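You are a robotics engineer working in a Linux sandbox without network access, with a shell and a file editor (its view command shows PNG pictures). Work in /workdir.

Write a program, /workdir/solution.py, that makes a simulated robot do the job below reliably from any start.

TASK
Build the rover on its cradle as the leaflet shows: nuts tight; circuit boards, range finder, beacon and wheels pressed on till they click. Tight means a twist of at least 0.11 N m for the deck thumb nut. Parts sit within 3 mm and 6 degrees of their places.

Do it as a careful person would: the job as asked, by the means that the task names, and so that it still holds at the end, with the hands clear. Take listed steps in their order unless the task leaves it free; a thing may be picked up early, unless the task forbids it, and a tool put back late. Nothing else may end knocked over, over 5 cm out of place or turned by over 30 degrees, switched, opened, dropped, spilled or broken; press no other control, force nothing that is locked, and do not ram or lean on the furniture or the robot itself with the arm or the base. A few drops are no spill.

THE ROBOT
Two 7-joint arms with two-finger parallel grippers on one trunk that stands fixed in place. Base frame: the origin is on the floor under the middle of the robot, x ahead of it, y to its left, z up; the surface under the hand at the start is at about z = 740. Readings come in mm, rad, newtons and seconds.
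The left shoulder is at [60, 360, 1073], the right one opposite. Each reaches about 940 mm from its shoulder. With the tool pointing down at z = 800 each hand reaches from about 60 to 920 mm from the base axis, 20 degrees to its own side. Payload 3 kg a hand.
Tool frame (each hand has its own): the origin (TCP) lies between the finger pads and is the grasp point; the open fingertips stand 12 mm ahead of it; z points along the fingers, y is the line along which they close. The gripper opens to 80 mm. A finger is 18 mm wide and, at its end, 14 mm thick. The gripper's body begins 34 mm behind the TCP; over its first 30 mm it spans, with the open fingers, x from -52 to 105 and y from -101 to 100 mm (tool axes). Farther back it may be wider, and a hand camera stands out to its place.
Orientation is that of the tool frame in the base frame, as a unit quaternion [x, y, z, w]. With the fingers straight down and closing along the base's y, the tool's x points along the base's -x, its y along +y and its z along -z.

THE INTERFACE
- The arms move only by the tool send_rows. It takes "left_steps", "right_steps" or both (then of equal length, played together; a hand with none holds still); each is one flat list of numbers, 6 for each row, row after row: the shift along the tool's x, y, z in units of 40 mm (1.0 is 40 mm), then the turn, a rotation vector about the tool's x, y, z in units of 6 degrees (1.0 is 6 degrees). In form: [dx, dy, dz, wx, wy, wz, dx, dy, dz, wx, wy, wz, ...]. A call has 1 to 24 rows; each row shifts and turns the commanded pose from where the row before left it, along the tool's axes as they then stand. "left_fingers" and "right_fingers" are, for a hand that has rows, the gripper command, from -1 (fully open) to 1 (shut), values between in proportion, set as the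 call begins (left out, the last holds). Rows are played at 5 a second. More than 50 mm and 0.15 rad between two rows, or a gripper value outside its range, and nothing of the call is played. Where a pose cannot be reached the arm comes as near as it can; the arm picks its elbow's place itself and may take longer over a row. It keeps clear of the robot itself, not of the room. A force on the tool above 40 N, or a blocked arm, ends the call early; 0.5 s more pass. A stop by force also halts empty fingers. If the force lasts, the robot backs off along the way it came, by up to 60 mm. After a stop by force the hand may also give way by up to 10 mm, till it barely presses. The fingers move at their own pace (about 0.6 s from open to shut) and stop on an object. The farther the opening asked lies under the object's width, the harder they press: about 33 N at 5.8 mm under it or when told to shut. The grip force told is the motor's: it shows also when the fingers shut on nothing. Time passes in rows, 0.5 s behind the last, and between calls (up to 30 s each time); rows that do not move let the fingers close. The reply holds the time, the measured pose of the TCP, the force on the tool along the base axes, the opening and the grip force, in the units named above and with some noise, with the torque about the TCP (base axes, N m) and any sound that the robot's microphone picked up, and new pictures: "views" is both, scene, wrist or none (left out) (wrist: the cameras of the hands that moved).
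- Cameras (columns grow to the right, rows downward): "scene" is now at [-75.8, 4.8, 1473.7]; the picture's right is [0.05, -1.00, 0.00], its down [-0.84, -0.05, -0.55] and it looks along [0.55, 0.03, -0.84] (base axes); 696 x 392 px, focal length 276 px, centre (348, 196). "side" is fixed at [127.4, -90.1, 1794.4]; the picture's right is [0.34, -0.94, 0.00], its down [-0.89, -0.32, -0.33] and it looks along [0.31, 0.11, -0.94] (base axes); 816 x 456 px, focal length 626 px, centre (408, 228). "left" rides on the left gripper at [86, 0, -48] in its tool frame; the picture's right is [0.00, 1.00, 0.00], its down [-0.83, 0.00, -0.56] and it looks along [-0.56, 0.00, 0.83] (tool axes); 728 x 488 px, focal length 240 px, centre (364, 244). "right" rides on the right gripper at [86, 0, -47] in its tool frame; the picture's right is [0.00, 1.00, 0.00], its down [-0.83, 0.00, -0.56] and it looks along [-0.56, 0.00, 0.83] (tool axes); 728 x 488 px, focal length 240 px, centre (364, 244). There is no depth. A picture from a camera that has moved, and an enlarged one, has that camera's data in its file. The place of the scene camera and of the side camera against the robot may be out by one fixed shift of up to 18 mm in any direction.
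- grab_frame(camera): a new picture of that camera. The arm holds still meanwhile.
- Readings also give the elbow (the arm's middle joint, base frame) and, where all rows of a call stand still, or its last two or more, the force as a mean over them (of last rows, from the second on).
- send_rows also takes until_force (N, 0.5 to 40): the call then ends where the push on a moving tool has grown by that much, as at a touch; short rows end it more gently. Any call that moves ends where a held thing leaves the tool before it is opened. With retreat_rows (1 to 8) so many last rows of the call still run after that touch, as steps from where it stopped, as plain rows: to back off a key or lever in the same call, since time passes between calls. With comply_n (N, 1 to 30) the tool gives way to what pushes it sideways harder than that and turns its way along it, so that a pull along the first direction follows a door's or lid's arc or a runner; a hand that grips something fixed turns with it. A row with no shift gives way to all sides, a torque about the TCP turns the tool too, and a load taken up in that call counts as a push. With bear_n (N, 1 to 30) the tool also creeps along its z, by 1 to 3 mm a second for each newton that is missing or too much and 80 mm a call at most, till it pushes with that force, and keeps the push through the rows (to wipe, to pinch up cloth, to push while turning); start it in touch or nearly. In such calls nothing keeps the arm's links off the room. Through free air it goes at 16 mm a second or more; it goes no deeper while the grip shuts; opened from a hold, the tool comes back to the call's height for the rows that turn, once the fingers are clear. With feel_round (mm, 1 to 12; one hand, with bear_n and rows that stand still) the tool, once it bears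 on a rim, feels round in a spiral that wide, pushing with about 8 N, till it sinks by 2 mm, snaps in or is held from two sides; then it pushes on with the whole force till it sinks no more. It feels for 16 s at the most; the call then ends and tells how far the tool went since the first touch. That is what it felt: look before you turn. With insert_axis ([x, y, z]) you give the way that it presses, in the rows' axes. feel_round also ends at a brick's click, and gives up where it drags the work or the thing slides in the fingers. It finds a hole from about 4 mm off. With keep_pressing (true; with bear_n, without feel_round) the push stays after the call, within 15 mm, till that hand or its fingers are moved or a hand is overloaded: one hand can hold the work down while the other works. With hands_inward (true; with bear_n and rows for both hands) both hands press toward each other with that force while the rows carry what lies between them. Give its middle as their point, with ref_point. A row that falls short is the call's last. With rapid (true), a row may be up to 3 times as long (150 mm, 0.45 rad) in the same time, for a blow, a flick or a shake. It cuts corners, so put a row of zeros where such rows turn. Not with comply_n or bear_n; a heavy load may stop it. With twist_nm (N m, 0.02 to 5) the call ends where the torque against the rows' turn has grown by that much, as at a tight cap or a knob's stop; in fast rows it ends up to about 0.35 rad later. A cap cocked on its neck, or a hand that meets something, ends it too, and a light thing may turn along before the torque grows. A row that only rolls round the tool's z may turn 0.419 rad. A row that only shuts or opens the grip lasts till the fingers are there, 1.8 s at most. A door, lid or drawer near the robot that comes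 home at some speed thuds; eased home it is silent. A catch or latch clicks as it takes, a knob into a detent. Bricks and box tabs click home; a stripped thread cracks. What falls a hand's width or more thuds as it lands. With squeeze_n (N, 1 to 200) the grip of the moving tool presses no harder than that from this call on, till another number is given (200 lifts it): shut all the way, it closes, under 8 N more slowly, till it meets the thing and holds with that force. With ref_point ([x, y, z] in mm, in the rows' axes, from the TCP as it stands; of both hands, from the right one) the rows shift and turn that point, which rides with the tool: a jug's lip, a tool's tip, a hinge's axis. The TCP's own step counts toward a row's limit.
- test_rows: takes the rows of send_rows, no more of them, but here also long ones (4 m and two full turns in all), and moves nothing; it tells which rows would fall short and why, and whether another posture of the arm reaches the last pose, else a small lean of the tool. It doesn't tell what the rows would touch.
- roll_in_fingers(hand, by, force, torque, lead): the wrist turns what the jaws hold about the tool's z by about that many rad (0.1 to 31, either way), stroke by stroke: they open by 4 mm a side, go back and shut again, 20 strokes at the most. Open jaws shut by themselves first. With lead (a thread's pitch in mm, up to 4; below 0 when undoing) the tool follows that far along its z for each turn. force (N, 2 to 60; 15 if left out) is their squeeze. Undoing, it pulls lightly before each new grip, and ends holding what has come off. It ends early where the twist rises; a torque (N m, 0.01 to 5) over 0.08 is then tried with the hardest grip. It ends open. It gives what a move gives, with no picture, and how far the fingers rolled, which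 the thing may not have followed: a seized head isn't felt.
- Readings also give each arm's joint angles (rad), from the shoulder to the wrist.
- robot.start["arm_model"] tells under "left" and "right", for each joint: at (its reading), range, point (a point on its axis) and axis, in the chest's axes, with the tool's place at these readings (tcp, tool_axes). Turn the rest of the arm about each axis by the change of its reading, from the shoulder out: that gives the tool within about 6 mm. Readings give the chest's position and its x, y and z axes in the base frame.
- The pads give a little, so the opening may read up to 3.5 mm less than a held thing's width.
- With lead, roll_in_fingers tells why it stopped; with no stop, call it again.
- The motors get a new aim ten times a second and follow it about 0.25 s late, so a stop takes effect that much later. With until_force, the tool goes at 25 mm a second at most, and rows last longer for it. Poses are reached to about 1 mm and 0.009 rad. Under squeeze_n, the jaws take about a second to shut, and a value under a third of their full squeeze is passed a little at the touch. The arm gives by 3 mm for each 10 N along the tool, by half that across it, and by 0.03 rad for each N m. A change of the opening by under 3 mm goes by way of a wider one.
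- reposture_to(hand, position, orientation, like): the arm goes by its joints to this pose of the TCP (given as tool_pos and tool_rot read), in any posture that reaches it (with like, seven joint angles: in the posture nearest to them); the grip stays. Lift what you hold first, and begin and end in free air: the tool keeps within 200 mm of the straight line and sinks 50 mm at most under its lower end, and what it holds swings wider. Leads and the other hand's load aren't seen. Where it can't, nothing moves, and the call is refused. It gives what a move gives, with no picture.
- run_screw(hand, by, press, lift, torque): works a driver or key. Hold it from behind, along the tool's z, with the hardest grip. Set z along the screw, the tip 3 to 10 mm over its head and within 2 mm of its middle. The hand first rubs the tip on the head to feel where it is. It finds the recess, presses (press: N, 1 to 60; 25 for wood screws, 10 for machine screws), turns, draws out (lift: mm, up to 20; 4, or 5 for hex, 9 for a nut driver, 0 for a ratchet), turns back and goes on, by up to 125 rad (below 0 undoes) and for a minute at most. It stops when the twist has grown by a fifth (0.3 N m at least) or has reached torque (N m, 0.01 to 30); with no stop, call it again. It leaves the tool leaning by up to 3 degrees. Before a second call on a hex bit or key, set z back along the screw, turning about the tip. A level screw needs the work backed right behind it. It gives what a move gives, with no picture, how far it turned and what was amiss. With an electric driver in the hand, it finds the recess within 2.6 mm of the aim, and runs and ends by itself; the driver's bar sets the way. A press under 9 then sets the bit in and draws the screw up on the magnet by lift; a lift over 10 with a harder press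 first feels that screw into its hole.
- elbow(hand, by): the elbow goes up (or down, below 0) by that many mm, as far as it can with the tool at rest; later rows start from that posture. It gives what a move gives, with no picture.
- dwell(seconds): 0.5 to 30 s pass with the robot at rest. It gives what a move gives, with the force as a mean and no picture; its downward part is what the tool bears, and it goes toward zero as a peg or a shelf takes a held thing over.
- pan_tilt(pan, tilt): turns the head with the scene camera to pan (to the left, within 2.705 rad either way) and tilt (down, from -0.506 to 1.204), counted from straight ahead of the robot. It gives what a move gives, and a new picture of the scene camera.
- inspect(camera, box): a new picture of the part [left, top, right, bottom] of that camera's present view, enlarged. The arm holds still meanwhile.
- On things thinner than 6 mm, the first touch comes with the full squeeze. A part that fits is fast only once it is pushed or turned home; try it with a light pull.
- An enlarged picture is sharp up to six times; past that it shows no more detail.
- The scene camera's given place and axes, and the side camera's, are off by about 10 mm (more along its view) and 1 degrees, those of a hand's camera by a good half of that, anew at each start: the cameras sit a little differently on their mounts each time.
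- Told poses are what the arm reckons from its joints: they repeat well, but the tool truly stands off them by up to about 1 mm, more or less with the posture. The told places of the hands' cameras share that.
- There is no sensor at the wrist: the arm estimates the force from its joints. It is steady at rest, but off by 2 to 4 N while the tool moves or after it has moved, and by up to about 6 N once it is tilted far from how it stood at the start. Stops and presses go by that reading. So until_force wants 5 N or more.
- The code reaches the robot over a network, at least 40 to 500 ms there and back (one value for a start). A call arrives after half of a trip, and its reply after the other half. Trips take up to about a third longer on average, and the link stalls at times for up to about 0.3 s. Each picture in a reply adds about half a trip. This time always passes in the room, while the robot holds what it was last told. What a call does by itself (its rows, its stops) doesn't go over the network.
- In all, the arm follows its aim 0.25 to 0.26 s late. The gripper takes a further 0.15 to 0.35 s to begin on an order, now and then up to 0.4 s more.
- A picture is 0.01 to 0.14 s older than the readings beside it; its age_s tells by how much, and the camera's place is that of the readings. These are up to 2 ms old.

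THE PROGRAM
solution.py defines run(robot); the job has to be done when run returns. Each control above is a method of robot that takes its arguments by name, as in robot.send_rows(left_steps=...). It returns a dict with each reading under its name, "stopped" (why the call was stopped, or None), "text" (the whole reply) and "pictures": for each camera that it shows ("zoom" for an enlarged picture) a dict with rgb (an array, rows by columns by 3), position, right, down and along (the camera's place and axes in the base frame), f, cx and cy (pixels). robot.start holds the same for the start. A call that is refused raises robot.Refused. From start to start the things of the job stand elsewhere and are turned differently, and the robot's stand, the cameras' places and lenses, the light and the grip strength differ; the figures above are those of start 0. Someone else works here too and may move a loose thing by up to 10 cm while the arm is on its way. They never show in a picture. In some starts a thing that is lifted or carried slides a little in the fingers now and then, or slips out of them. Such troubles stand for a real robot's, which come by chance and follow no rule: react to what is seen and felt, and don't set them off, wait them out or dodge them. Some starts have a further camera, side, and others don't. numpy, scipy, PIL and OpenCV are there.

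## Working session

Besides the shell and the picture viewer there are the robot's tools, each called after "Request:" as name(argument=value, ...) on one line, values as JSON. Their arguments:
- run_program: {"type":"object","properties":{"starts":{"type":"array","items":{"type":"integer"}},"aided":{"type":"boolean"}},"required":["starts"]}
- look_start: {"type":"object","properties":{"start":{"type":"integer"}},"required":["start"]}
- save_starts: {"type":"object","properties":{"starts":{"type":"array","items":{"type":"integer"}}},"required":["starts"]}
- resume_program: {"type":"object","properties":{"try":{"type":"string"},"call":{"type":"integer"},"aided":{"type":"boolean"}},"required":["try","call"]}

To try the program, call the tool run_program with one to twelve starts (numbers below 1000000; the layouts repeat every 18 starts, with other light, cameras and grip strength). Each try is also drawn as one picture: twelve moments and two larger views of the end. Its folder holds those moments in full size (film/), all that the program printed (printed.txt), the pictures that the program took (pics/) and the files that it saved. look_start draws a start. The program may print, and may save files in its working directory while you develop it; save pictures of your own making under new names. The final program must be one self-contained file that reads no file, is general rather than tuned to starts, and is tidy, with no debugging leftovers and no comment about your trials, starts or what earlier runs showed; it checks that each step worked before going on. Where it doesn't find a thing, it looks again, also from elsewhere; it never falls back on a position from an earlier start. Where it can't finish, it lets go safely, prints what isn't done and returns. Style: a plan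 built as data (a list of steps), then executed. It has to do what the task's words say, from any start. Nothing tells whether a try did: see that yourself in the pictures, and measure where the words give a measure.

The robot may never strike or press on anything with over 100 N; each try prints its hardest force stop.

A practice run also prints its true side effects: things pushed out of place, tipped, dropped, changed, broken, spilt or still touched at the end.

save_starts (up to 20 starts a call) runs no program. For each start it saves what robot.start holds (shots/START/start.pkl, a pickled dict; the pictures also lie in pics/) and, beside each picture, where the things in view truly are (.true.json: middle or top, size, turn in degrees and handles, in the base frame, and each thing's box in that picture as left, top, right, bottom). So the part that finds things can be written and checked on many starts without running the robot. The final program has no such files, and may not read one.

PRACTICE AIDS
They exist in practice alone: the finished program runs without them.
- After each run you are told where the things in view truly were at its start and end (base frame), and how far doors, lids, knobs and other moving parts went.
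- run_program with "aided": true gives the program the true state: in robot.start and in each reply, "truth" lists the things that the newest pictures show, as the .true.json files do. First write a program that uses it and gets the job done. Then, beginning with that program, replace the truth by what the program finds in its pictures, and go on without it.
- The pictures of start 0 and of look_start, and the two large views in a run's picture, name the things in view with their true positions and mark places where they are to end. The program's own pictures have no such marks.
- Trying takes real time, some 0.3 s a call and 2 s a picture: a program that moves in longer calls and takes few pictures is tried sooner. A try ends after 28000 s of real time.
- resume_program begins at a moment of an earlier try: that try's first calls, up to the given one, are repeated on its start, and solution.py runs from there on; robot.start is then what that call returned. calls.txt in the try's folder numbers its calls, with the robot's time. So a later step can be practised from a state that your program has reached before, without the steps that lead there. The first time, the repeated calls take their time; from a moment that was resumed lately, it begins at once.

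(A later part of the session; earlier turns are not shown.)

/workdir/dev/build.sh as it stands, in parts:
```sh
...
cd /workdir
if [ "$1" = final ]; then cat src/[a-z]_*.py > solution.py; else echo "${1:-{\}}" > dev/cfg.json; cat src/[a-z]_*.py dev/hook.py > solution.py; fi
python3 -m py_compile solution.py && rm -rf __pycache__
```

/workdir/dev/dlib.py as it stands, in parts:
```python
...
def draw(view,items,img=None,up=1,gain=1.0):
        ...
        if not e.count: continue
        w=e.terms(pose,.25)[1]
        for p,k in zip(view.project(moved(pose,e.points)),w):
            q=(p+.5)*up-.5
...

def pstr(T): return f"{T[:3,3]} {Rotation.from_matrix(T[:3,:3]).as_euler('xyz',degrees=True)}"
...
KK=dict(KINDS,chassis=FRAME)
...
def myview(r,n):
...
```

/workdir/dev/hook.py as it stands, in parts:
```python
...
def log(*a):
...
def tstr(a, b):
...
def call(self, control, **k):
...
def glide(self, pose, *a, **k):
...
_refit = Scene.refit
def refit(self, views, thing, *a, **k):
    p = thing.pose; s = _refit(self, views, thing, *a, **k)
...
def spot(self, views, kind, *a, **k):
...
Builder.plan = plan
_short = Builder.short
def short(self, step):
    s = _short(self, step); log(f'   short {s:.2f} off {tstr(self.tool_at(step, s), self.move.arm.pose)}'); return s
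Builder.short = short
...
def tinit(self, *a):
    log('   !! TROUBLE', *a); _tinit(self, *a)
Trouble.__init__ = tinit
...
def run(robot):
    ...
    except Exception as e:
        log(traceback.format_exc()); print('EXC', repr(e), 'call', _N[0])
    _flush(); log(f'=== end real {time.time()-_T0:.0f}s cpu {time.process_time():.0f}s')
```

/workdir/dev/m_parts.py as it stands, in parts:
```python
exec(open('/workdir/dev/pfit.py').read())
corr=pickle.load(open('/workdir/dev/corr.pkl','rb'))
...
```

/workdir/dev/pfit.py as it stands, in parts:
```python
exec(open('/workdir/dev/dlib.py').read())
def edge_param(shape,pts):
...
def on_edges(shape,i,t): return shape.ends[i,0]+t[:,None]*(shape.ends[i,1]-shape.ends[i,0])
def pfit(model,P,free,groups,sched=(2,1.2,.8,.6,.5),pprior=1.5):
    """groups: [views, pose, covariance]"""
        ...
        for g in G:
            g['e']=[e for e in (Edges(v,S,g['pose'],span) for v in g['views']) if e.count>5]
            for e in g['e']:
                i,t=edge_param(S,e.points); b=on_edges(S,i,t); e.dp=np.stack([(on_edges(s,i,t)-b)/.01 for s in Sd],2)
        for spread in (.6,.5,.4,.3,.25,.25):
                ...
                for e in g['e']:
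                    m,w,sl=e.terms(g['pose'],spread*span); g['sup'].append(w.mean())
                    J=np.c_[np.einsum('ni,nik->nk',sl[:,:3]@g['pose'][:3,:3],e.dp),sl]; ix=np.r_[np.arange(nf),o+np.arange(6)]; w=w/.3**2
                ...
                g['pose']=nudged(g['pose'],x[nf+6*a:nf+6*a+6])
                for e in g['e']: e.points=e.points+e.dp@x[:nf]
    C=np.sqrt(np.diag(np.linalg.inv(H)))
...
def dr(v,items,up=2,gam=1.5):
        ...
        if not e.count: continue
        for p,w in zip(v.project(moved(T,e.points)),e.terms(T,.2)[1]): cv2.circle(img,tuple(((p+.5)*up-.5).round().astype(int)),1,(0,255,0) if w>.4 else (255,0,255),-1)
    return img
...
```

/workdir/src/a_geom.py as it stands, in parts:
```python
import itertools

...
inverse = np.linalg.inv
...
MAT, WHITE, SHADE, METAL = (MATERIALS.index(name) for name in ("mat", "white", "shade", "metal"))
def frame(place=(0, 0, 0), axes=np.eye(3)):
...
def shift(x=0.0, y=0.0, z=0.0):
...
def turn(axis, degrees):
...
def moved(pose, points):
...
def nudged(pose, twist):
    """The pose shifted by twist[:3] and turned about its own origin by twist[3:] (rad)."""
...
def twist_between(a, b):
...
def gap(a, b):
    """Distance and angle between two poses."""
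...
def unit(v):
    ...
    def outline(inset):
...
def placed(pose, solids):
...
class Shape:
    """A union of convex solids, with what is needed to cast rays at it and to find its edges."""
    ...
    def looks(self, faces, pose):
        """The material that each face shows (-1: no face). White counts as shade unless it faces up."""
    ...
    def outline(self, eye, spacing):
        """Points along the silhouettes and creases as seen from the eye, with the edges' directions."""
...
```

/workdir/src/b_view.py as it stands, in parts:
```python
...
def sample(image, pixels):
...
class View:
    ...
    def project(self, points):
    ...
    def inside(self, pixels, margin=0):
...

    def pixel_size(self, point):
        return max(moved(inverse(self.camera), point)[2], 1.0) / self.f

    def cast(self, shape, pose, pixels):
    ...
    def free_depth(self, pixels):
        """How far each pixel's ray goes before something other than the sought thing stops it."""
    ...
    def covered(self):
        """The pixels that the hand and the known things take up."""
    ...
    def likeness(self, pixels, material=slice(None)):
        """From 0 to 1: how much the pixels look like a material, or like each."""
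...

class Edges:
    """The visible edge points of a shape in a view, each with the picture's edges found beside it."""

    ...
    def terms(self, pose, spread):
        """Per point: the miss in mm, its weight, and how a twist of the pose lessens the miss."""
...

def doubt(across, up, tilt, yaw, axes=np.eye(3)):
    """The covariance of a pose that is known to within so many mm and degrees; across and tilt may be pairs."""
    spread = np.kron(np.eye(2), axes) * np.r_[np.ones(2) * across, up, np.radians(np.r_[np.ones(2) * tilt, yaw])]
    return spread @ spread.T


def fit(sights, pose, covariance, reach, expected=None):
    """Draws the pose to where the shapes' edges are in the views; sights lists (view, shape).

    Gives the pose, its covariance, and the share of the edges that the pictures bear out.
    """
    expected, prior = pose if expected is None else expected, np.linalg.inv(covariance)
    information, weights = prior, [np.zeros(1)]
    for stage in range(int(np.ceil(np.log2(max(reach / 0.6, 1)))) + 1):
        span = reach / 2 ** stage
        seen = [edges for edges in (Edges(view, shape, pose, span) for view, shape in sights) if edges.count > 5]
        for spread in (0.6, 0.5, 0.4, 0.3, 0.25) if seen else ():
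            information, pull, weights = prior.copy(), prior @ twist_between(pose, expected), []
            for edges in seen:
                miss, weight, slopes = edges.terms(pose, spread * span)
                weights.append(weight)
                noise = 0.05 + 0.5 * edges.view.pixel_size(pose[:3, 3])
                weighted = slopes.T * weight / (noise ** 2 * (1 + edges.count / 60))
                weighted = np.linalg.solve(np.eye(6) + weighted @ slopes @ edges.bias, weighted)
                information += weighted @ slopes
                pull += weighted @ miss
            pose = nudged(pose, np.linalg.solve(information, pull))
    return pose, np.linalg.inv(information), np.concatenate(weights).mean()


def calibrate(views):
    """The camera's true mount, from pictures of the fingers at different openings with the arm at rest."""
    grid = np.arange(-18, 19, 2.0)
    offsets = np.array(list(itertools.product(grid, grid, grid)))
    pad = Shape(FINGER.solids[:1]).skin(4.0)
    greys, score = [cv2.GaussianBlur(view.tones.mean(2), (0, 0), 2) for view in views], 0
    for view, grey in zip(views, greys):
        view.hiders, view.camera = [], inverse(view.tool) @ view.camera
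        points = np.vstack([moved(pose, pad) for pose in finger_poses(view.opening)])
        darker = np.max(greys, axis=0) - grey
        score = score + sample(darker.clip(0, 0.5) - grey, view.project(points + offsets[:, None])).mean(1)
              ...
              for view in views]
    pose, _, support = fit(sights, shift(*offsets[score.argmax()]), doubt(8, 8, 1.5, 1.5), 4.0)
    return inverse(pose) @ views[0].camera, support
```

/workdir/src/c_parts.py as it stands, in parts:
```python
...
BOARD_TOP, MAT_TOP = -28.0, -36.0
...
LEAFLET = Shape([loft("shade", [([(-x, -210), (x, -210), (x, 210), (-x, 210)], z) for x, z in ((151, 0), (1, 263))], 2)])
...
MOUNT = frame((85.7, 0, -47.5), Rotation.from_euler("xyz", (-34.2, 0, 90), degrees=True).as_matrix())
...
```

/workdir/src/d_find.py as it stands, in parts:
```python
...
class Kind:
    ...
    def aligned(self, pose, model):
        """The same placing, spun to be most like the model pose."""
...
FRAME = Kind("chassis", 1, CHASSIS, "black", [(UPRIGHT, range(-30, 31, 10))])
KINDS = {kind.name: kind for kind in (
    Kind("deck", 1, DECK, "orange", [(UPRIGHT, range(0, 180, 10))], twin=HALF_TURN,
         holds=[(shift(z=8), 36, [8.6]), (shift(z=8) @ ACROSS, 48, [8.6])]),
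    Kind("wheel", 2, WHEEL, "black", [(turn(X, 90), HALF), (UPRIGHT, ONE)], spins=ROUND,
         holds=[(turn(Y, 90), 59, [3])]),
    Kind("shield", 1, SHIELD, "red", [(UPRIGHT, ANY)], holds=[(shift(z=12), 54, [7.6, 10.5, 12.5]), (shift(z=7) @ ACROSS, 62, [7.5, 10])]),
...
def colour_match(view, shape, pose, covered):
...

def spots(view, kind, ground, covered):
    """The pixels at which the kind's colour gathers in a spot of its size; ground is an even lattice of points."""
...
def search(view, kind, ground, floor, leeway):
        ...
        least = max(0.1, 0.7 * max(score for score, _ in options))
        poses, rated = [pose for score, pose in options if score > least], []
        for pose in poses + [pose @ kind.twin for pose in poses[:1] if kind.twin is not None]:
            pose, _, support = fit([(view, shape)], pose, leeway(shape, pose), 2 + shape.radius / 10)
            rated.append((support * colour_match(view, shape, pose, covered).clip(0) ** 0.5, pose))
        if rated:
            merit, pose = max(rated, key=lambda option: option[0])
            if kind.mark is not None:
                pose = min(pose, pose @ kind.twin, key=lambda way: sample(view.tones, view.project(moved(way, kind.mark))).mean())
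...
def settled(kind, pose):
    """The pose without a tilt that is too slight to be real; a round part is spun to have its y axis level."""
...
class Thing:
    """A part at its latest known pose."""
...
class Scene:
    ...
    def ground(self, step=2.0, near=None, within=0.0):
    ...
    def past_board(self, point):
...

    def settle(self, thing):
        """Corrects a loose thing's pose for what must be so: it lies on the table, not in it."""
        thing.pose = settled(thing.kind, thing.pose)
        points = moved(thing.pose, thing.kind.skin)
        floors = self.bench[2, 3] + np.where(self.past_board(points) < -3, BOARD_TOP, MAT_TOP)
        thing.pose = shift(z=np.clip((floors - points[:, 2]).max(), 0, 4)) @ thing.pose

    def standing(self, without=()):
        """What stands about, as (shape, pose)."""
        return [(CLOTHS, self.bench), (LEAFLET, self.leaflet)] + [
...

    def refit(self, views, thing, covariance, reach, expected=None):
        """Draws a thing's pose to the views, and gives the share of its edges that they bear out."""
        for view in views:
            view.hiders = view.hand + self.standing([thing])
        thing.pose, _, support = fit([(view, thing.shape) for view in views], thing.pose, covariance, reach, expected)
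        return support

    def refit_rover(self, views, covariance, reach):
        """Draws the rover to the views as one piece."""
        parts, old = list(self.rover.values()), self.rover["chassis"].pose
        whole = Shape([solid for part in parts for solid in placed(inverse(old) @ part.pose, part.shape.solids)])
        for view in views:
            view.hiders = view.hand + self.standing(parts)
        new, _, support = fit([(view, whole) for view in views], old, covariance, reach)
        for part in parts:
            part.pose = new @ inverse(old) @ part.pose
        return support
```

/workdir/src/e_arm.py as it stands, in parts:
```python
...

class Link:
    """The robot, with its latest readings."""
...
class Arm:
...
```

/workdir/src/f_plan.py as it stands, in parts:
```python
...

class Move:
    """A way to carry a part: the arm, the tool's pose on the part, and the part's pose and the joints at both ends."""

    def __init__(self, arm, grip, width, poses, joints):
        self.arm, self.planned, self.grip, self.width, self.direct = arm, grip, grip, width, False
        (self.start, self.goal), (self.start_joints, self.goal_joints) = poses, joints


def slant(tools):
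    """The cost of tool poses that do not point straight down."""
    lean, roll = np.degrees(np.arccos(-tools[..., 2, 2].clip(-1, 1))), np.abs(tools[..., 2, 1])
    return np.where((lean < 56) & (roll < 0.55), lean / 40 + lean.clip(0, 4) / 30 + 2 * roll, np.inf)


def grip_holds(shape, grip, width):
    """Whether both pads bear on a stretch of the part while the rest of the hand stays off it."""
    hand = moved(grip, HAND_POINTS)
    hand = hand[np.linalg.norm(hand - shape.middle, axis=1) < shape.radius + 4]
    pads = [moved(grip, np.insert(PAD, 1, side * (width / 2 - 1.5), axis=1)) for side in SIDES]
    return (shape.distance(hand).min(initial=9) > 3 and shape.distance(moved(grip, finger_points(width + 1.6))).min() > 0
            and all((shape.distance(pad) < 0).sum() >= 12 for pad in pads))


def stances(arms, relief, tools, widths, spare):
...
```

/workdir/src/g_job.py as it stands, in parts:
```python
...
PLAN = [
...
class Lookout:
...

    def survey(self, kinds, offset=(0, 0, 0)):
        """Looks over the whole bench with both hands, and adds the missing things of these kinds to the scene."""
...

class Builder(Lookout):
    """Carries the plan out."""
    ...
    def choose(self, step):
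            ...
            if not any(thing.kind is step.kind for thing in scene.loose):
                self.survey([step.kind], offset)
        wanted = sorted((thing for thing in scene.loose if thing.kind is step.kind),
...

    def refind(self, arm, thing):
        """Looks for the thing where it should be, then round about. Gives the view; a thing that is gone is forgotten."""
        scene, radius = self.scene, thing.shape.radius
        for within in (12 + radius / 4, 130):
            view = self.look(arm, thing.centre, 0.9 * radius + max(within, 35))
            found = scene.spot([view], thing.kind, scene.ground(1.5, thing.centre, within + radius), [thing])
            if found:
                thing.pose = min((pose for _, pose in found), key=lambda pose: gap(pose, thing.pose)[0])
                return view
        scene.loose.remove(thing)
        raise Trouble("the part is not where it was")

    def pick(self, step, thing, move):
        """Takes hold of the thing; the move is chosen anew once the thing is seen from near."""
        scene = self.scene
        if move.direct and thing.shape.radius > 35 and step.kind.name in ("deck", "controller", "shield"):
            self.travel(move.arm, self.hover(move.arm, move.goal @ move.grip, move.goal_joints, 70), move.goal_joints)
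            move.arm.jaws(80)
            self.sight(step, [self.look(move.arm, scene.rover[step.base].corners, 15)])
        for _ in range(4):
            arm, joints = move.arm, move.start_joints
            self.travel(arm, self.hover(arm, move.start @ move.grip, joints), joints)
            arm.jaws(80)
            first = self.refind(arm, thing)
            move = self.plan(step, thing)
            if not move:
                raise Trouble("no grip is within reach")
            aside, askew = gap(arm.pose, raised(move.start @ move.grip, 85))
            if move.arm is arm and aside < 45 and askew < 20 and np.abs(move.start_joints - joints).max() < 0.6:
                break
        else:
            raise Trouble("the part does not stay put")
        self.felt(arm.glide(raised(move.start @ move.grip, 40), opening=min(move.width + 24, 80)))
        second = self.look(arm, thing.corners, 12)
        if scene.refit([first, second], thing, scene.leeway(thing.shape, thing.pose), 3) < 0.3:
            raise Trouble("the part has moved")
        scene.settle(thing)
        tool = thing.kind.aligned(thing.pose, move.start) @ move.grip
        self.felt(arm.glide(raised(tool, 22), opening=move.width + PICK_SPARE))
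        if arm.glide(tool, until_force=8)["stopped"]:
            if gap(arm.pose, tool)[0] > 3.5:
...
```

View /workdir/runs/013_start9/film.png

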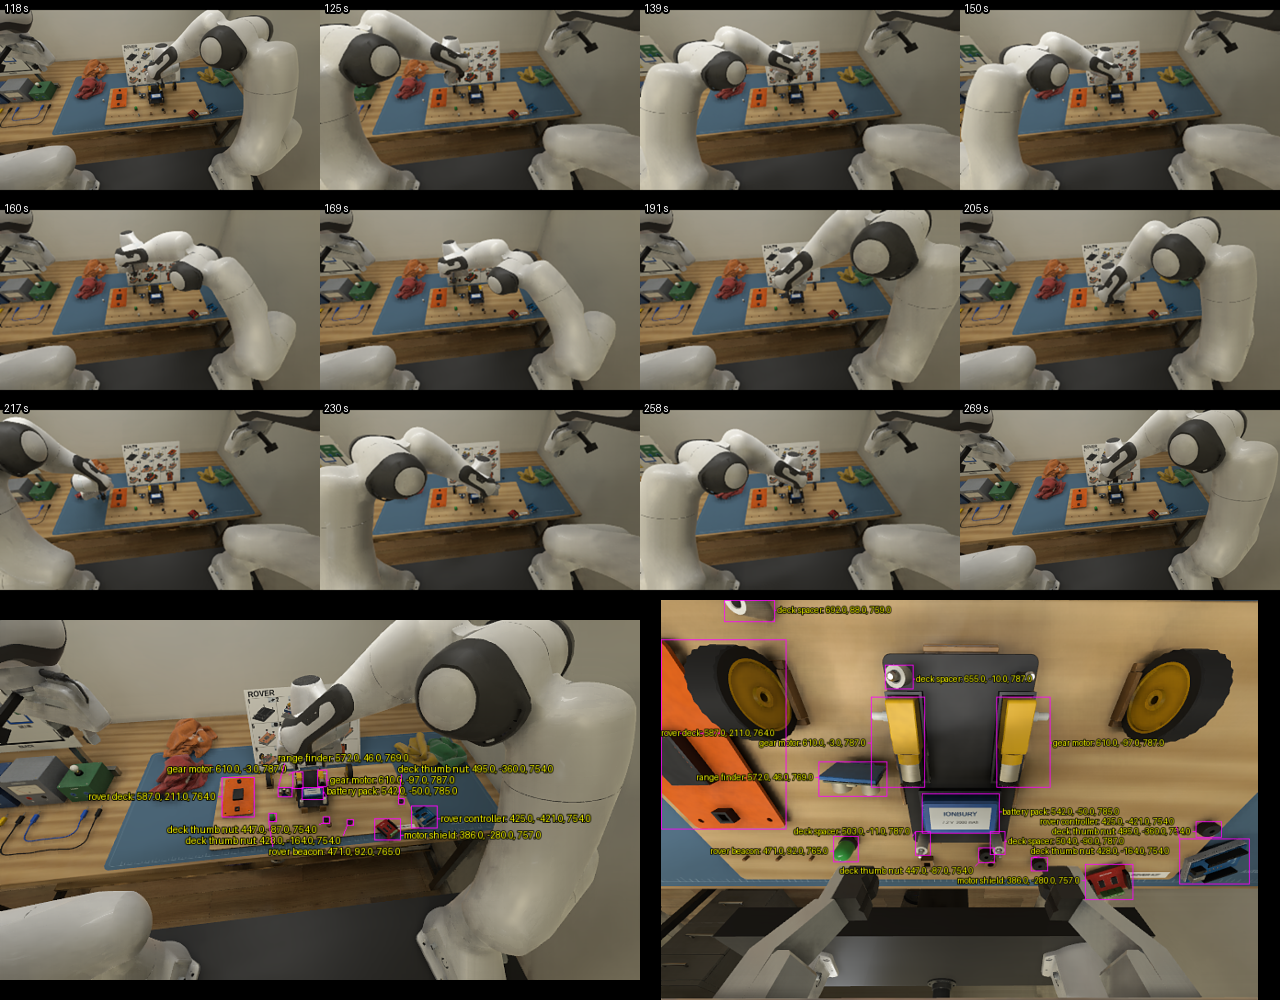

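```bash
cd /workdir; cp -r src src_old2; python3 - <<'EOF'
p='src/b_view.py'; s=open(p).read()
a=s.index('class Edges:'); b=s.index('def calibrate(views):')
new='''def doubt(across, up, tilt, yaw, axes=np.eye(3)):
    """The covariance of a pose that is known to within so many mm and degrees; across and tilt may be pairs."""
    spread = np.kron(np.eye(2), axes) * np.r_[np.ones(2) * across, up, np.radians(np.r_[np.ones(2) * tilt, yaw])]
    return spread @ spread.T


class Edges:
    """The visible edge points of a shape in a view, each with the picture's edges found beside it."""

    def __init__(self, view, shape, pose, reach):
        self.view = view
        eye = view.camera[:3, 3]
        scale = view.pixel_size(moved(pose, shape.corners))
        points, along = shape.outline(moved(inverse(pose), eye), 4 * scale)
        world = moved(pose, points)
        pixels = view.project(world)
        world, along, pixels = (values[view.inside(pixels, 3)] for values in (world, along, pixels))
        across = unit(view.project(world + 0.1 * along @ pose[:3, :3].T) - pixels)[:, ::-1] * [1, -1]
        distance = np.linalg.norm(world - eye, axis=1)
        (depth_a, face_a), (depth_b, face_b) = (view.cast(shape, pose, pixels + s * across) for s in (-0.8, 0.8))
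        kinds = shape.looks(np.c_[face_a, face_b], pose)
        creased = (shape.normals[face_a] * shape.normals[face_b]).sum(1) < 0.9
        keep = np.maximum(depth_a, depth_b) > distance - 0.4 - 3 * scale
        keep &= np.where((kinds < 0).any(1), (kinds >= 0).any(1), creased | (shape.materials[face_a] != shape.materials[face_b]))
        for s in (-1, 1):
            keep[keep] = view.free_depth(pixels[keep] + s * across[keep] * (2 + 0.3 / scale)) > distance[keep] - 1.5
        self.points, self.across, self.kinds, self.count = world[keep], across[keep], kinds[keep], keep.sum()
        if self.count:
            local = moved(inverse(view.camera), self.points)
            self.scale = local[:, 2:] / view.f
            direction = np.c_[self.across, -(self.across * local[:, :2]).sum(1) / local[:, 2]] @ view.camera[:3, :3].T
            self.slopes = np.c_[direction, np.cross(self.points - pose[:3, 3], direction)]
            self.noise = (0.05 + 0.5 * scale) ** 2 * (1 + self.count / 60)
            self.bias = doubt(0.1, 0.1, 0.1, 0.1)
            self.bias[:3, :3] += np.outer(pose[:3, 3] - eye, pose[:3, 3] - eye) * (0.15 / shape.radius) ** 2
            self.search(pixels[keep], max(reach / scale, 4.0))

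    def search(self, pixels, reach):
        """Keeps the four likeliest edges on the line across each point."""
        view, across = self.view, self.across
        steps = np.arange(-np.ceil(reach) - 2, np.ceil(reach) + 3)
        line = pixels[:, None] + steps[:, None] * across[:, None]
        aside = (across[:, ::-1] * [1, -1])[:, None]
        tones = sum(sample(view.tones, line + k * aside) for k in (-2, 0, 2)) / 3
        slope = np.linalg.norm(tones[:, 2:] - tones[:, :-2], axis=2) / 2
        before, here, after = slope[:, :-2], slope[:, 1:-1], slope[:, 2:]
        peak = (here > before) & (here >= after)
        offsets = steps[2:-2] + np.where(peak, 0.5 * (after - before) / np.maximum(2 * here - before - after, 1e-6), 0)
        strength = (here - 1.5 * view.grain).clip(0)
        strength = peak * strength / (strength + 0.03) * view.inside(line[:, 2:-2], 2)
        strength *= np.minimum(1, 1.5 * here / cv2.dilate(here, np.ones((1, 9), np.uint8)).clip(1e-6))
        if view.table is not None:
            strength *= self.colour_support(line[:, 2:-2])
        best = np.argsort(-strength * np.exp(-0.5 * (offsets / reach) ** 2), axis=1)[:, :4]
        self.strength = np.take_along_axis(strength, best, 1)
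        self.offsets = np.take_along_axis(offsets, best, 1) * self.scale

    def colour_support(self, line):
        """How well the colours on both sides of each place on the lines suit the expected materials."""
        support = np.ones(line.shape[:2])
        for side, sign in enumerate((-1, 1)):
            own, other = self.kinds[:, [side]], self.kinds[:, [1 - side]]
            pixels = line + sign * 3 * self.across[:, None]
            support *= np.where(own >= 0, np.minimum(1, 0.25 + 1.5 * self.view.likeness(pixels, own)),
                                1 - 0.6 * self.view.likeness(pixels, other) * (other < METAL))
        return support

    def match(self, twists, spread):
        """For each twist of the pose and each point: the miss in mm that is left, and how well it is borne out."""
        miss = self.offsets - (twists @ self.slopes.T)[..., None]
        share = self.strength * np.exp(-0.5 * (miss / np.maximum(spread, 0.9 * self.scale)) ** 2)
        total = share.sum(2)
        return (share * miss).sum(2) / (total + 1e-9), total / (total + 0.25)


def fit(sights, pose, covariance, reach, expected=None):
    """Draws the pose to where the shapes' edges are in the views; sights lists (view, shape).

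    Each stage halves the reach, and follows several first guesses side by side.
    Gives the pose and the share of the edges that the pictures bear out.
    """
    expected, prior, support = pose if expected is None else expected, inverse(covariance), 0.0
    around = np.radians(range(0, 360, 45))
    guesses = np.zeros((len(around) + 1, 6))
    guesses[1:, :3] = np.c_[np.cos(around), np.sin(around)] @ sights[-1][0].camera[:3, :2].T
    for span in reach / 2 ** np.arange(np.ceil(np.log2(max(reach / 0.6, 1))) + 1):
        seen = [edges for edges in (Edges(view, shape, pose, span) for view, shape in sights) if edges.count > 5]
        if not seen:
            break
        twists, home = 0.6 * span * guesses, twist_between(pose, expected)
        for spread in span * np.array([0.5, 0.4, 0.3, 0.25, 0.2, 0.2]):
            information, pull = prior, ((home - twists) @ prior)[..., None]
            for edges in seen:
                miss, weight = edges.match(twists, spread)
                weighted = edges.slopes.T * weight[:, None] / edges.noise
                sure = weighted @ edges.slopes
                damping = inverse(np.eye(6) + sure @ edges.bias)
                information, pull = information + damping @ sure, pull + damping @ (weighted @ miss[..., None])
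            twists = twists + np.linalg.solve(information, pull)[..., 0]
        supports = np.hstack([edges.match(twists, max(0.15 * span, 0.12))[1] for edges in seen]).mean(1)
        best = np.argmax(supports - 0.02 * np.log1p(((twists - home) @ prior * (twists - home)).sum(1)))
        pose, support = nudged(pose, twists[best]), supports[best]
    return pose, support


'''
s=s[:a]+new+s[b:]
s=s.replace("pose, _, support = fit(","pose, support = fit(")
s=s.replace('''    def pixel_size(self, point):
        return max(moved(inverse(self.camera), point)[2], 1.0) / self.f
''','''    def pixel_size(self, points):
        return moved(inverse(self.camera), points)[..., 2].clip(50).mean() / self.f
''')
open(p,'w').write(s)
p='src/d_find.py'; s=open(p).read()
s=s.replace("pose, _, support = fit(","pose, support = fit(").replace("new, _, support = fit(","new, support = fit(")
open(p,'w').write(s)
for p in ('dev/dlib.py','dev/pfit.py'):
    s=open(p).read()
    s=s.replace("w=e.terms(pose,.25)[1]","w=e.match(np.zeros((1,6)),.2)[1][0]").replace("view.project(moved(pose,e.points))","view.project(e.points)")
    s=s.replace("zip(v.project(moved(T,e.points)),e.terms(T,.2)[1])","zip(v.project(e.points),e.match(np.zeros((1,6)),.2)[1][0])")
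    s=s.replace("i,t=edge_param(S,e.points); b=on_edges(S,i,t);","i,t=edge_param(S,moved(inverse(g['pose']),e.points)); b=on_edges(S,i,t);")
    s=s.replace("m,w,sl=e.terms(g['pose'],spread*span);","m,w=(q[0] for q in e.match(twist_between(g['lin'],g['pose'])[None],spread*span)); sl=e.slopes;")
    s=s.replace("            g['e']=[e for","            g['lin']=g['pose']; g['e']=[e for")
    s=s.replace("for e in g['e']: e.points=e.points+e.dp@x[:nf]","for e in g['e']: e.offsets=e.offsets-np.einsum('ni,ni->n',e.slopes[:,:3]@g['pose'][:3,:3],e.dp@x[:nf])[:,None]")
    open(p,'w').write(s)
EOF
cat > dev/t.py <<'EOF'
exec(open('/workdir/dev/pfit.py').read())
rng=np.random.default_rng(0)
cases=[('010',(30,),'battery',shift(619,-285,747.8)@turn(Z,-143),4),('010',(30,32),'battery',shift(619,-285,747.8)@turn(Z,-143),4),('011',(223,),'nut',shift(655.8,-11,804),3),('011',(204,206),'nut',shift(446.2,-87.3,747.8),3),('010',(74,76),'motor',None,3),('010',(42,),'battery',None,4),('010',(64,),'motor',None,4),('011',(126,),'spacer',None,4),('011',(192,),'deck',None,4),('010',(64,),'chassis',None,4)]
for r,ns,k,T,reach in cases:
    vs=[myview(r,n) for n in ns]
    if T is None: T=vs[-1].drawn[k][1]
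    T=frame(T[:3,3],Rotation.from_matrix(T[:3,:3]).as_matrix())
    for v in vs: v.hiders=v.hand+[(KK[k2].shape,T2) for n2,(k2,T2) in v.drawn.items() if k=='chassis' and n2!='chassis']
    S=KK[k].shape; C=doubt(2,2,2,2); R,s0=fit([(v,S) for v in vs],T,C,1.5); out=[]; t0=time.time()
    for i in range(20):
        P0=nudged(R,np.r_[rng.normal(size=3)*reach/2,rng.normal(size=3)*min(.04,1.2/S.radius)])
        P,s=fit([(v,S) for v in vs],P0,C,reach,R); out.append((gap(P,R)[0],s))
    out=np.array(out); print(k,ns,f'{s0:.2f}',pstr(R),'bad',(out[:,0]>.7).sum(),out[out[:,0]>.7].tolist().__repr__()[:0],np.round(out[out[:,0]>.7],2).tolist(),f'{(time.time()-t0)/20:.2f}s')
EOF
python3 dev/t.py
```

```text
battery (30,) 0.65 [ 618.71 -284.61  747.1 ] [  -0.17    0.02 -143.05] bad 3  [[1.16, 0.46], [3.7, 0.3], [3.7, 0.3]] 0.03s
battery (30, 32) 0.66 [ 618.82 -284.51  747.11] [  -0.19    0.04 -143.03] bad 0  [] 0.07s
nut (223,) 0.57 [656.01  -9.77 803.76] [ 1.27 -0.14  0.88] bad 0  [] 0.02s
nut (204, 206) 0.56 [446.08 -87.32 747.87] [-0.03  0.46 -2.47] bad 0  [] 0.04s
motor (74, 76) 0.50 [ 530.89 -198.67  758.06] [179.65   0.55  -0.03] bad 0  [] 0.05s
battery (42,) 0.63 [543.67 -45.45 786.41] [-1.91 -0.16 -0.61] bad 6  [[1.07, 0.39], [1.98, 0.37], [3.5, 0.28], [1.07, 0.38], [1.07, 0.38], [3.82, 0.36]] 0.03s
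motor (64,) 0.54 [610.24 -10.54 800.64] [-0.08 -0.04 -0.14] bad 1  [[2.02, 0.37]] 0.03s
spacer (126,) 0.44 [654.92 -90.13 856.73] [ -0.24   0.53 -15.27] bad 5  [[3.56, 0.25], [3.52, 0.22], [4.03, 0.24], [3.55, 0.25], [2.57, 0.29]] 0.01s
deck (192,) 0.66 [579.37 -50.58 847.46] [-0.14 -0.54 -0.  ] bad 1  [[2.72, 0.31]] 0.03s
chassis (64,) 0.69 [579.68 -50.36 775.68] [ 0.27 -0.01  0.06] bad 1  [[2.59, 0.37]] 0.03s
```

```bash
cd /workdir; python3 - <<'EOF'
p='src/b_view.py'; s=open(p).read()
s=s.replace('''        best = np.argmax(supports - 0.02 * np.log1p(((twists - home) @ prior * (twists - home)).sum(1)))
        pose, support = nudged(pose, twists[best]), supports[best]
    return pose, support
''','''        supports -= 0.01 * np.log1p(((twists - home) @ prior * (twists - home)).sum(1))
        pose, support = nudged(pose, twists[supports.argmax()]), supports.max()
    return pose, support


def best_fit(sights, pose, covariance, reach, expected=None):
    """The best of several fits that set out from all round the pose."""
    expected = pose if expected is None else expected
    steps = np.vstack([np.zeros(3), np.eye(3), -np.eye(3)]) @ sights[-1][0].tool[:3, :3].T
    return max((fit(sights, shift(*0.8 * reach * step) @ pose, covariance, reach, expected) for step in steps),
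               key=lambda result: result[1])
''')
open(p,'w').write(s)
EOF
sed -i 's/P,s=fit(\[(v,S) for v in vs\],P0/P,s=best_fit([(v,S) for v in vs],P0/' dev/t.py; python3 dev/t.py
```

```text
battery (30,) 0.65 [ 618.71 -284.61  747.1 ] [  -0.17    0.02 -143.05] bad 0  [] 0.20s
battery (30, 32) 0.65 [ 618.82 -284.51  747.11] [  -0.19    0.04 -143.03] bad 0  [] 0.42s
nut (223,) 0.57 [656.01  -9.77 803.76] [ 1.27 -0.14  0.88] bad 0  [] 0.12s
nut (204, 206) 0.55 [446.08 -87.32 747.87] [-0.03  0.46 -2.47] bad 0  [] 0.32s
motor (74, 76) 0.50 [ 530.9  -198.67  758.05] [179.65   0.54  -0.03] bad 0  [] 0.37s
battery (42,) 0.63 [543.67 -45.45 786.41] [-1.91 -0.16 -0.61] bad 2  [[2.0, 0.36], [1.06, 0.37]] 0.16s
motor (64,) 0.54 [610.24 -10.54 800.64] [-0.08 -0.04 -0.14] bad 0  [] 0.16s
spacer (126,) 0.43 [654.92 -90.13 856.73] [ -0.24   0.53 -15.27] bad 1  [[7.99, 0.37]] 0.08s
deck (192,) 0.66 [579.37 -50.58 847.46] [-0.14 -0.54 -0.  ] bad 0  [] 0.21s
chassis (64,) 0.69 [579.68 -50.36 775.68] [ 0.27 -0.01  0.06] bad 0  [] 0.22s
```

```bash
cd /workdir; python3 - <<'EOF'
p='src/d_find.py'; s=open(p).read()
s=s.replace('''def spots(view, kind, ground, covered):''','''def rated(view, shape, fitted, covered):
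    """A fit's merit, by its edges and its colours, and its pose."""
    pose, support = fitted
    return support * colour_match(view, shape, pose, covered).clip(0) ** 0.5, pose


def spots(view, kind, ground, covered):''')
s=s.replace('''        poses, rated = [pose for score, pose in options if score > least], []
        for pose in poses + [pose @ kind.twin for pose in poses[:1] if kind.twin is not None]:
            pose, support = fit([(view, shape)], pose, leeway(shape, pose), 2 + shape.radius / 10)
            rated.append((support * colour_match(view, shape, pose, covered).clip(0) ** 0.5, pose))
        if rated:
            merit, pose = max(rated, key=lambda option: option[0])
''','''        poses = [pose for score, pose in options if score > least]
        fits = [rated(view, shape, fit([(view, shape)], pose, leeway(shape, pose), 2 + shape.radius / 10), covered)
                for pose in poses + [pose @ kind.twin for pose in poses[:1] if kind.twin is not None]]
        if fits:
            merit, pose = max(fits, key=lambda option: option[0])
''')
a=s.index('    def settle(self, thing):'); b=s.index('    def standing(self')
s=s[:a]+'''    def settle(self, thing):
        """Corrects a loose thing's pose for what must be so: it lies on the table, neither in it nor just over it."""
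        thing.pose = settled(thing.kind, thing.pose)
        points = moved(thing.pose, thing.kind.skin)
        drop = (points[:, 2] - self.bench[2, 3] - np.where(self.past_board(points) < -3, BOARD_TOP, MAT_TOP)).min()
        if drop < 2.5:
            thing.pose = shift(z=-max(drop, -4)) @ thing.pose

'''+s[b:]
a=s.index('    def refit(self, views, thing')
s=s[:a]+'''    def refit(self, views, thing, covariance, reach, expected=None):
        """Draws a thing's pose to the views, and gives the share of its edges that they bear out."""
        for view in views:
            view.hiders = view.hand + self.standing([thing])
        thing.pose, support = best_fit([(view, thing.shape) for view in views], thing.pose, covariance, reach, expected)
        return support

    def refit_rover(self, views, covariance, reach):
        """Draws the rover to the views as one piece, if they show it well enough."""
        parts, old = list(self.rover.values()), self.rover["chassis"].pose
        whole = Shape([solid for part in parts for solid in placed(inverse(old) @ part.pose, part.shape.solids)])
        for view in views:
            view.hiders = view.hand + self.standing(parts)
        new, support = fit([(view, whole) for view in views], old, covariance, reach)
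        if support > 0.25:
            for part in parts:
                part.pose = new @ inverse(old) @ part.pose
        return support
'''
open(p,'w').write(s)

p='src/b_view.py'; s=open(p).read()
s=s.replace('''def calibrate(views):''','''def belied(view, shape, pose):
    """Whether the view should show the shape at this pose, and does not."""
    edges = Edges(view, shape, pose, 1.0)
    return edges.count > 40 and edges.match(np.zeros((1, 6)), 0.3)[1].mean() < 0.25


def calibrate(views):''')
open(p,'w').write(s)

p='src/g_job.py'; s=open(p).read()
a=s.index('    def survey(self, kinds'); b=s.index('class Builder(Lookout):')
s=s[:a]+'''    def survey(self, offset=(0, 0, 0)):
        """Looks over the whole bench with both hands, and finds the loose parts anew."""
        scene, views, close = self.scene, [], []
        for arm in self.arms:
            station = pointing_down((0, 0, 0), 90 * arm.side, 20)
            station[:3, 3] = moved(scene.bench, np.add((-30, 225, 370), offset) * (1, arm.side, 1)) - (station @ MOUNT)[:3, 3]
            self.travel(arm, station)
            arm.jaws(80)
            close.append(self.look(arm, scene.bench[:3, 3], 85))
            views += [self.look(arm, moved(scene.bench, (x, y * arm.side, -30)), 160) for y in (110, 370) for x in (-140, 100)]
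        if len(scene.rover) == 1:
            scene.refit_rover(close, doubt(15, 10, 0.05, 3), 16)
            scene.bench = settled(FRAME, scene.rover["chassis"].pose)
            scene.leaflet[2, 3] = scene.bench[2, 3] + MAT_TOP
            scene.leaflet = fit([(view, LEAFLET) for view in views], scene.leaflet, doubt(20, 0.5, 0.1, 3), 16)[0]
        before, scene.loose = scene.loose, []
        for kind in KINDS.values():
            found = [Thing(kind, pose) for _, pose in scene.spot(views, kind, scene.ground())]
            found += [old for old in before if old.kind is kind and all(gap(old.pose, new.pose)[0] > 20 for new in found)]
            scene.loose += found[:kind.count - sum(part.kind is kind for part in scene.rover.values())]


'''+s[b:]
s=s.replace("self.survey([step.kind], offset)","self.survey(offset)")
a=s.index('    def refind(self, arm, thing):')
s=s[:a]+'''    def refind(self, arm, thing):
        """Looks for the thing where it should be, then round about, and gives the view. A thing that is gone is forgotten."""
        scene, shape, was = self.scene, thing.shape, thing.pose
        for within in (12 + shape.radius / 4, 130):
            view = self.look(arm, thing.centre, 0.9 * shape.radius + max(within, 35))
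            found = scene.spot([view], thing.kind, scene.ground(1.5, thing.centre, within + shape.radius), [thing])
            found.append(rated(view, shape, best_fit([(view, shape)], was, scene.leeway(shape, was), 4), view.covered()))
            merit, pose = max(found, key=lambda option: option[0])
            if merit > thing.kind.least_merit:
                thing.pose = pose
                return view
        scene.loose.remove(thing)
        raise Lost("the part is not where it was")

    def pick(self, step, thing, move):
        """Takes hold of the thing; the move is chosen anew once the thing is seen from near."""
        scene = self.scene
        for _ in range(4):
            arm, joints = move.arm, move.start_joints
            self.travel(arm, self.hover(arm, move.start @ move.grip, joints), joints)
            arm.jaws(move.width + PICK_SPARE)
            first = self.refind(arm, thing)
            width, move = move.width, self.plan(step, thing)
            if not move:
                raise Trouble("no grip is within reach")
            aside, askew = gap(arm.pose, raised(move.start @ move.grip, 85))
            if (move.arm, move.width) == (arm, width) and aside < 45 and askew < 20 and np.abs(move.start_joints - joints).max() < 0.6:
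                break
        else:
            raise Trouble("the part does not stay put")
        self.felt(arm.glide(raised(move.start @ move.grip, 40)))
        second = self.look(arm, thing.corners, 12)
        scene.refit([first, second], thing, scene.leeway(thing.shape, thing.pose), 3)
        if belied(second, thing.shape, thing.pose):
            raise Trouble("the part has moved")
        thing.pose = thing.kind.aligned(settled(thing.kind, thing.pose), move.start)
        tool = thing.pose @ move.grip
        self.felt(arm.glide(raised(tool, 22)))
        if arm.glide(tool, until_force=8)["stopped"]:
            if gap(arm.pose, tool)[0] > 3.5:
                raise Trouble("the fingers came down on something")
            arm.glide(raised(arm.pose, 1))
        arm.jaws(0)
        if not move.gripping():
            arm.jaws(move.width + PICK_SPARE)
            raise Trouble("the grip missed")
        move.close_on(thing.pose)
        self.held, self.move = thing, move
        self.felt(arm.glide(raised(arm.pose, 60)))

    def sight(self, step, views):
        """Brings the rover's pose, and above all that of the step's base, in line with the views."""
        scene = self.scene
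        if scene.refit_rover(views, doubt(2, 1.5, 0.3, 0.6), 4) > 0.25:
            scene.bench[2, 3] += 0.2 * (scene.rover["chassis"].pose[2, 3] - scene.bench[2, 3])
            scene.refit(views, scene.rover[step.base], doubt(0.4, 0.2, 0.2, 0.3), 1.2)

    def check_grip(self, *others):
        """Measures how the part sits in the fingers, in a picture that also shows the other points."""
        move, thing = self.move, self.held
        thing.pose = move.part
        view = self.look(move.arm, np.vstack([thing.corners, *others]), 22)
        expected, spread = view.tool @ inverse(move.taken), doubt((0.7, 0.3), 1.0, (1, 3), 1, view.tool[:3, :3])
        support = self.scene.refit([view], thing, spread, 4, expected)
        if support < 0.35 or gap(thing.pose, expected)[0] > 2:
            support = self.scene.refit([view], thing, 9 * spread, 8, expected)
        if support < 0.27:
            raise Trouble("the part does not sit right in the fingers")
        move.grip = inverse(thing.pose) @ view.tool
        view.hand = view.hand + [(thing.shape, thing.pose)]
        return view

    def way(self, step):
        return self.seat(step)[:3, :3] @ step.way

    def tool_at(self, step, short):
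        """The tool pose that holds the part so many mm short of its seat."""
        return shift(*-short * self.way(step)) @ step.kind.aligned(self.seat(step), self.move.goal) @ self.move.grip

    def short(self, step):
        """How far the held part is from its seat, along its way."""
        return (self.seat(step) - self.move.part)[:3, 3] @ self.way(step)

    def line_up(self, step):
        """Brings the held part to just before its base, by two pictures of both."""
        arm, views = self.move.arm, []
        for short, over in ((5, 35), (7, 0)):
            self.felt(arm.glide(raised(self.tool_at(step, step.depth + short), over)))
            views.append(self.check_grip(moved(self.seat(step), step.kind.shape.corners)))
            self.sight(step, views)
        self.felt(arm.glide(self.tool_at(step, step.depth + 4)))

    def lay(self, step):
        if self.short(step) > 1.8:
            self.move.arm.bear(self.way(step), 10, 1, feel_round=3)
        return self.short(step) < 2.5

    def press(self, step):
        self.move.arm.bear(self.way(step), 25, 1, feel_round=3)
        if self.short(step) > 1:
            self.move.arm.bear(self.way(step), 30, 3)
        return self.short(step) < 2

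    def screw(self, step):
        arm = self.move.arm
        arm.bear(self.way(step), 8, 1, feel_round=3)
        for _ in range(4):
            if self.link.call("roll_in_fingers", hand=arm.name, by=31, force=20, torque=0.17, lead=0.8)["stopped"]:
                return True
        return False

    def insert(self, step):
        move, arm, thing = self.move, self.move.arm, self.held
        self.travel(arm, raised(self.tool_at(step, step.depth + 5), 45), move.goal_joints)
        for _ in range(3):
            self.line_up(step)
            arm.glide(self.tool_at(step, -3), 2.0, until_force=8)
            if getattr(self, step.finish)(step):
                break
            self.felt(arm.glide(shift(*(self.short(step) - step.depth - 6) * self.way(step)) @ arm.pose, 4.0))
        else:
            raise Trouble("the part does not go in")
        thing.pose = step.kind.aligned(self.seat(step), move.part)
        self.release()
        view = self.look(arm, thing.corners, 25)
        self.sight(step, [view])
        thing.pose = step.kind.aligned(self.seat(step), thing.pose)
        seat, spread = thing.pose, doubt(0.6, 0.6, 2, 2)
        spread[:3, :3] += 4 * np.outer(self.way(step), self.way(step))
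        support = self.scene.refit([view], thing, spread, 4)
        aside, askew = gap(thing.pose, step.kind.aligned(seat, thing.pose))
        if support < 0.25 or aside > 2.8 or askew > 6:
            raise Trouble("the part is not home")
        self.scene.loose.remove(thing)
        self.scene.rover[step.name] = thing

    def release(self):
        arm = self.move.arm
        if arm.opening < self.move.width + 3:
            arm.jaws(self.move.width + RELEASE_SPARE)
        self.held = None
        arm.glide(raised(arm.pose, 45))

    def set_down(self, goal, joints):
        move, arm, thing = self.move, self.move.arm, self.held
        self.travel(arm, raised(goal @ move.grip, 55), joints)
        self.felt(arm.glide(raised(goal @ move.grip, 20)))
        with contextlib.suppress(Trouble):
            self.check_grip()
        arm.glide(shift(z=-5) @ goal @ move.grip, 2.0, until_force=6)
        thing.pose = move.part
        self.release()

    def recover(self):
        """Leaves the hands empty and in free air; a part that has slipped out is looked for beneath the hand."""
        scene, move, thing = self.scene, self.move, self.held
        slipped = thing and not move.gripping()
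        if slipped:
            self.held, below = None, move.part[:3, 3]
            thing.pose = move.start
            if np.linalg.norm((below - thing.centre)[:2]) > 40:
                thing.pose = shift(*below[:2], scene.floor(below)) @ thing.kind.lies[0][0]
        for arm in self.arms:
            if arm.pose[2, 3] < scene.bench[2, 3] + 90:
                arm.glide(raised(arm.pose, scene.bench[2, 3] + 100 - arm.pose[2, 3]))
        if slipped:
            self.refind(move.arm, thing)
        elif thing:
            self.set_down(move.start, move.start_joints)

    def fit_part(self, step):
        """Brings a part home, by way of the board where it first needs another grip, and tries again after a trouble."""
        troubles, trouble = 0, None
        for _ in range(12):
            try:
                if trouble:
                    self.recover()
                    if isinstance(trouble, Lost) or troubles % 3 == 0:
                        self.survey()
                    trouble = None
                self.pick(step, *self.choose(step))
                if self.move.direct:
                    return self.insert(step)
                self.set_down(self.move.goal, self.move.goal_joints)
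            except Trouble as new:
                troubles, trouble = troubles + 1, new
        raise trouble or Trouble("the part could not be brought to its place")


def run(robot):
    builder = Builder(robot)
    builder.find_bench()
    builder.survey()
    for step in PLAN:
        builder.fit_part(step)
    builder.travel(builder.arms[0], builder.arms[0].home)
'''
open(p,'w').write(s)

p='src/e_arm.py'; s=open(p).read()
s=s.replace('''class Link:''','''class Lost(Trouble):
    """A part is not where it was thought to be."""


class Link:''')
open(p,'w').write(s)
p='src/a_geom.py'; s=open(p).read()
s=s.replace("import itertools","import contextlib\nimport itertools")
open(p,'w').write(s)
p='src/f_plan.py'; s=open(p).read()
a=s.index('class Move:'); b=s.index('def slant(')
s=s[:a]+'''class Move:
    """A way to carry a part: the arm, the tool's pose on the part, and the part's pose and the joints at both ends."""

    def __init__(self, arm, grip, width, poses, joints):
        self.arm, self.grip, self.taken, self.width, self.direct = arm, grip, grip, width, False
        (self.start, self.goal), (self.start_joints, self.goal_joints) = poses, joints

    @property
    def part(self):
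        return self.arm.pose @ inverse(self.grip)

    def gripping(self):
        return -5 < self.arm.opening - self.width < 2.5

    def close_on(self, pose):
        """Notes the grip on a part at this pose; the closing fingers centre the part and turn it square to themselves."""
        part, middle = inverse(self.arm.pose) @ pose, moved(self.grip, (0, 0, 8))
        square = nudged(part, twist_between(part, inverse(self.grip)) * [0, 0, 0, 1, 0, 1])
        square[:3, 3] += moved(part, middle) * [1, 0, 1] - moved(square, middle)
        self.start, self.grip, self.taken = pose, inverse(square), inverse(square)


'''+s[b:]
open(p,'w').write(s)
p='dev/hook.py'; s=open(p).read()
s=s.replace("log(f'   short {s:.2f} off {tstr(self.tool_at(step, s), self.move.arm.pose)}'); return s","(s != _S[0]) and log(f'   short {s:.2f} off {tstr(self.tool_at(step, s), self.move.arm.pose)}'); _S[0] = s; return s").replace("_short = Builder.short\n","_short = Builder.short; _S = [0]\n")
s=s.replace("log('   !! TROUBLE', *a);","log('   !! TROUBLE', *a); print(_N[0], str(a[0])[-48:], end='; ');")
s=s.replace("print('EXC', repr(e), 'call', _N[0])","print('EXC', repr(e)[:80], 'call', _N[0])")
open(p,'w').write(s)
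EOF
cat > dev/lg.sh <<'EOF'
#!/bin/bash
# usage: lg.sh RUN [from-pattern [to-pattern]]
f=$(ls -d /workdir/runs/$1* | tail -1)/log.txt
if [ -n "$2" ]; then sed -n "/$2/,/${3:-=== end}/p" $f; else cat $f; fi | grep -v "miss\|repost.*g[0-9.]*$" | sed 's/ T\[[^]]*\]//; s/  */ /g; s/\[ /[/g' | cut -c1-${W:-260}
EOF
chmod +x dev/lg.sh; dev/build.sh '{"skip":["nut"]}'
```

```text
(no output)
```

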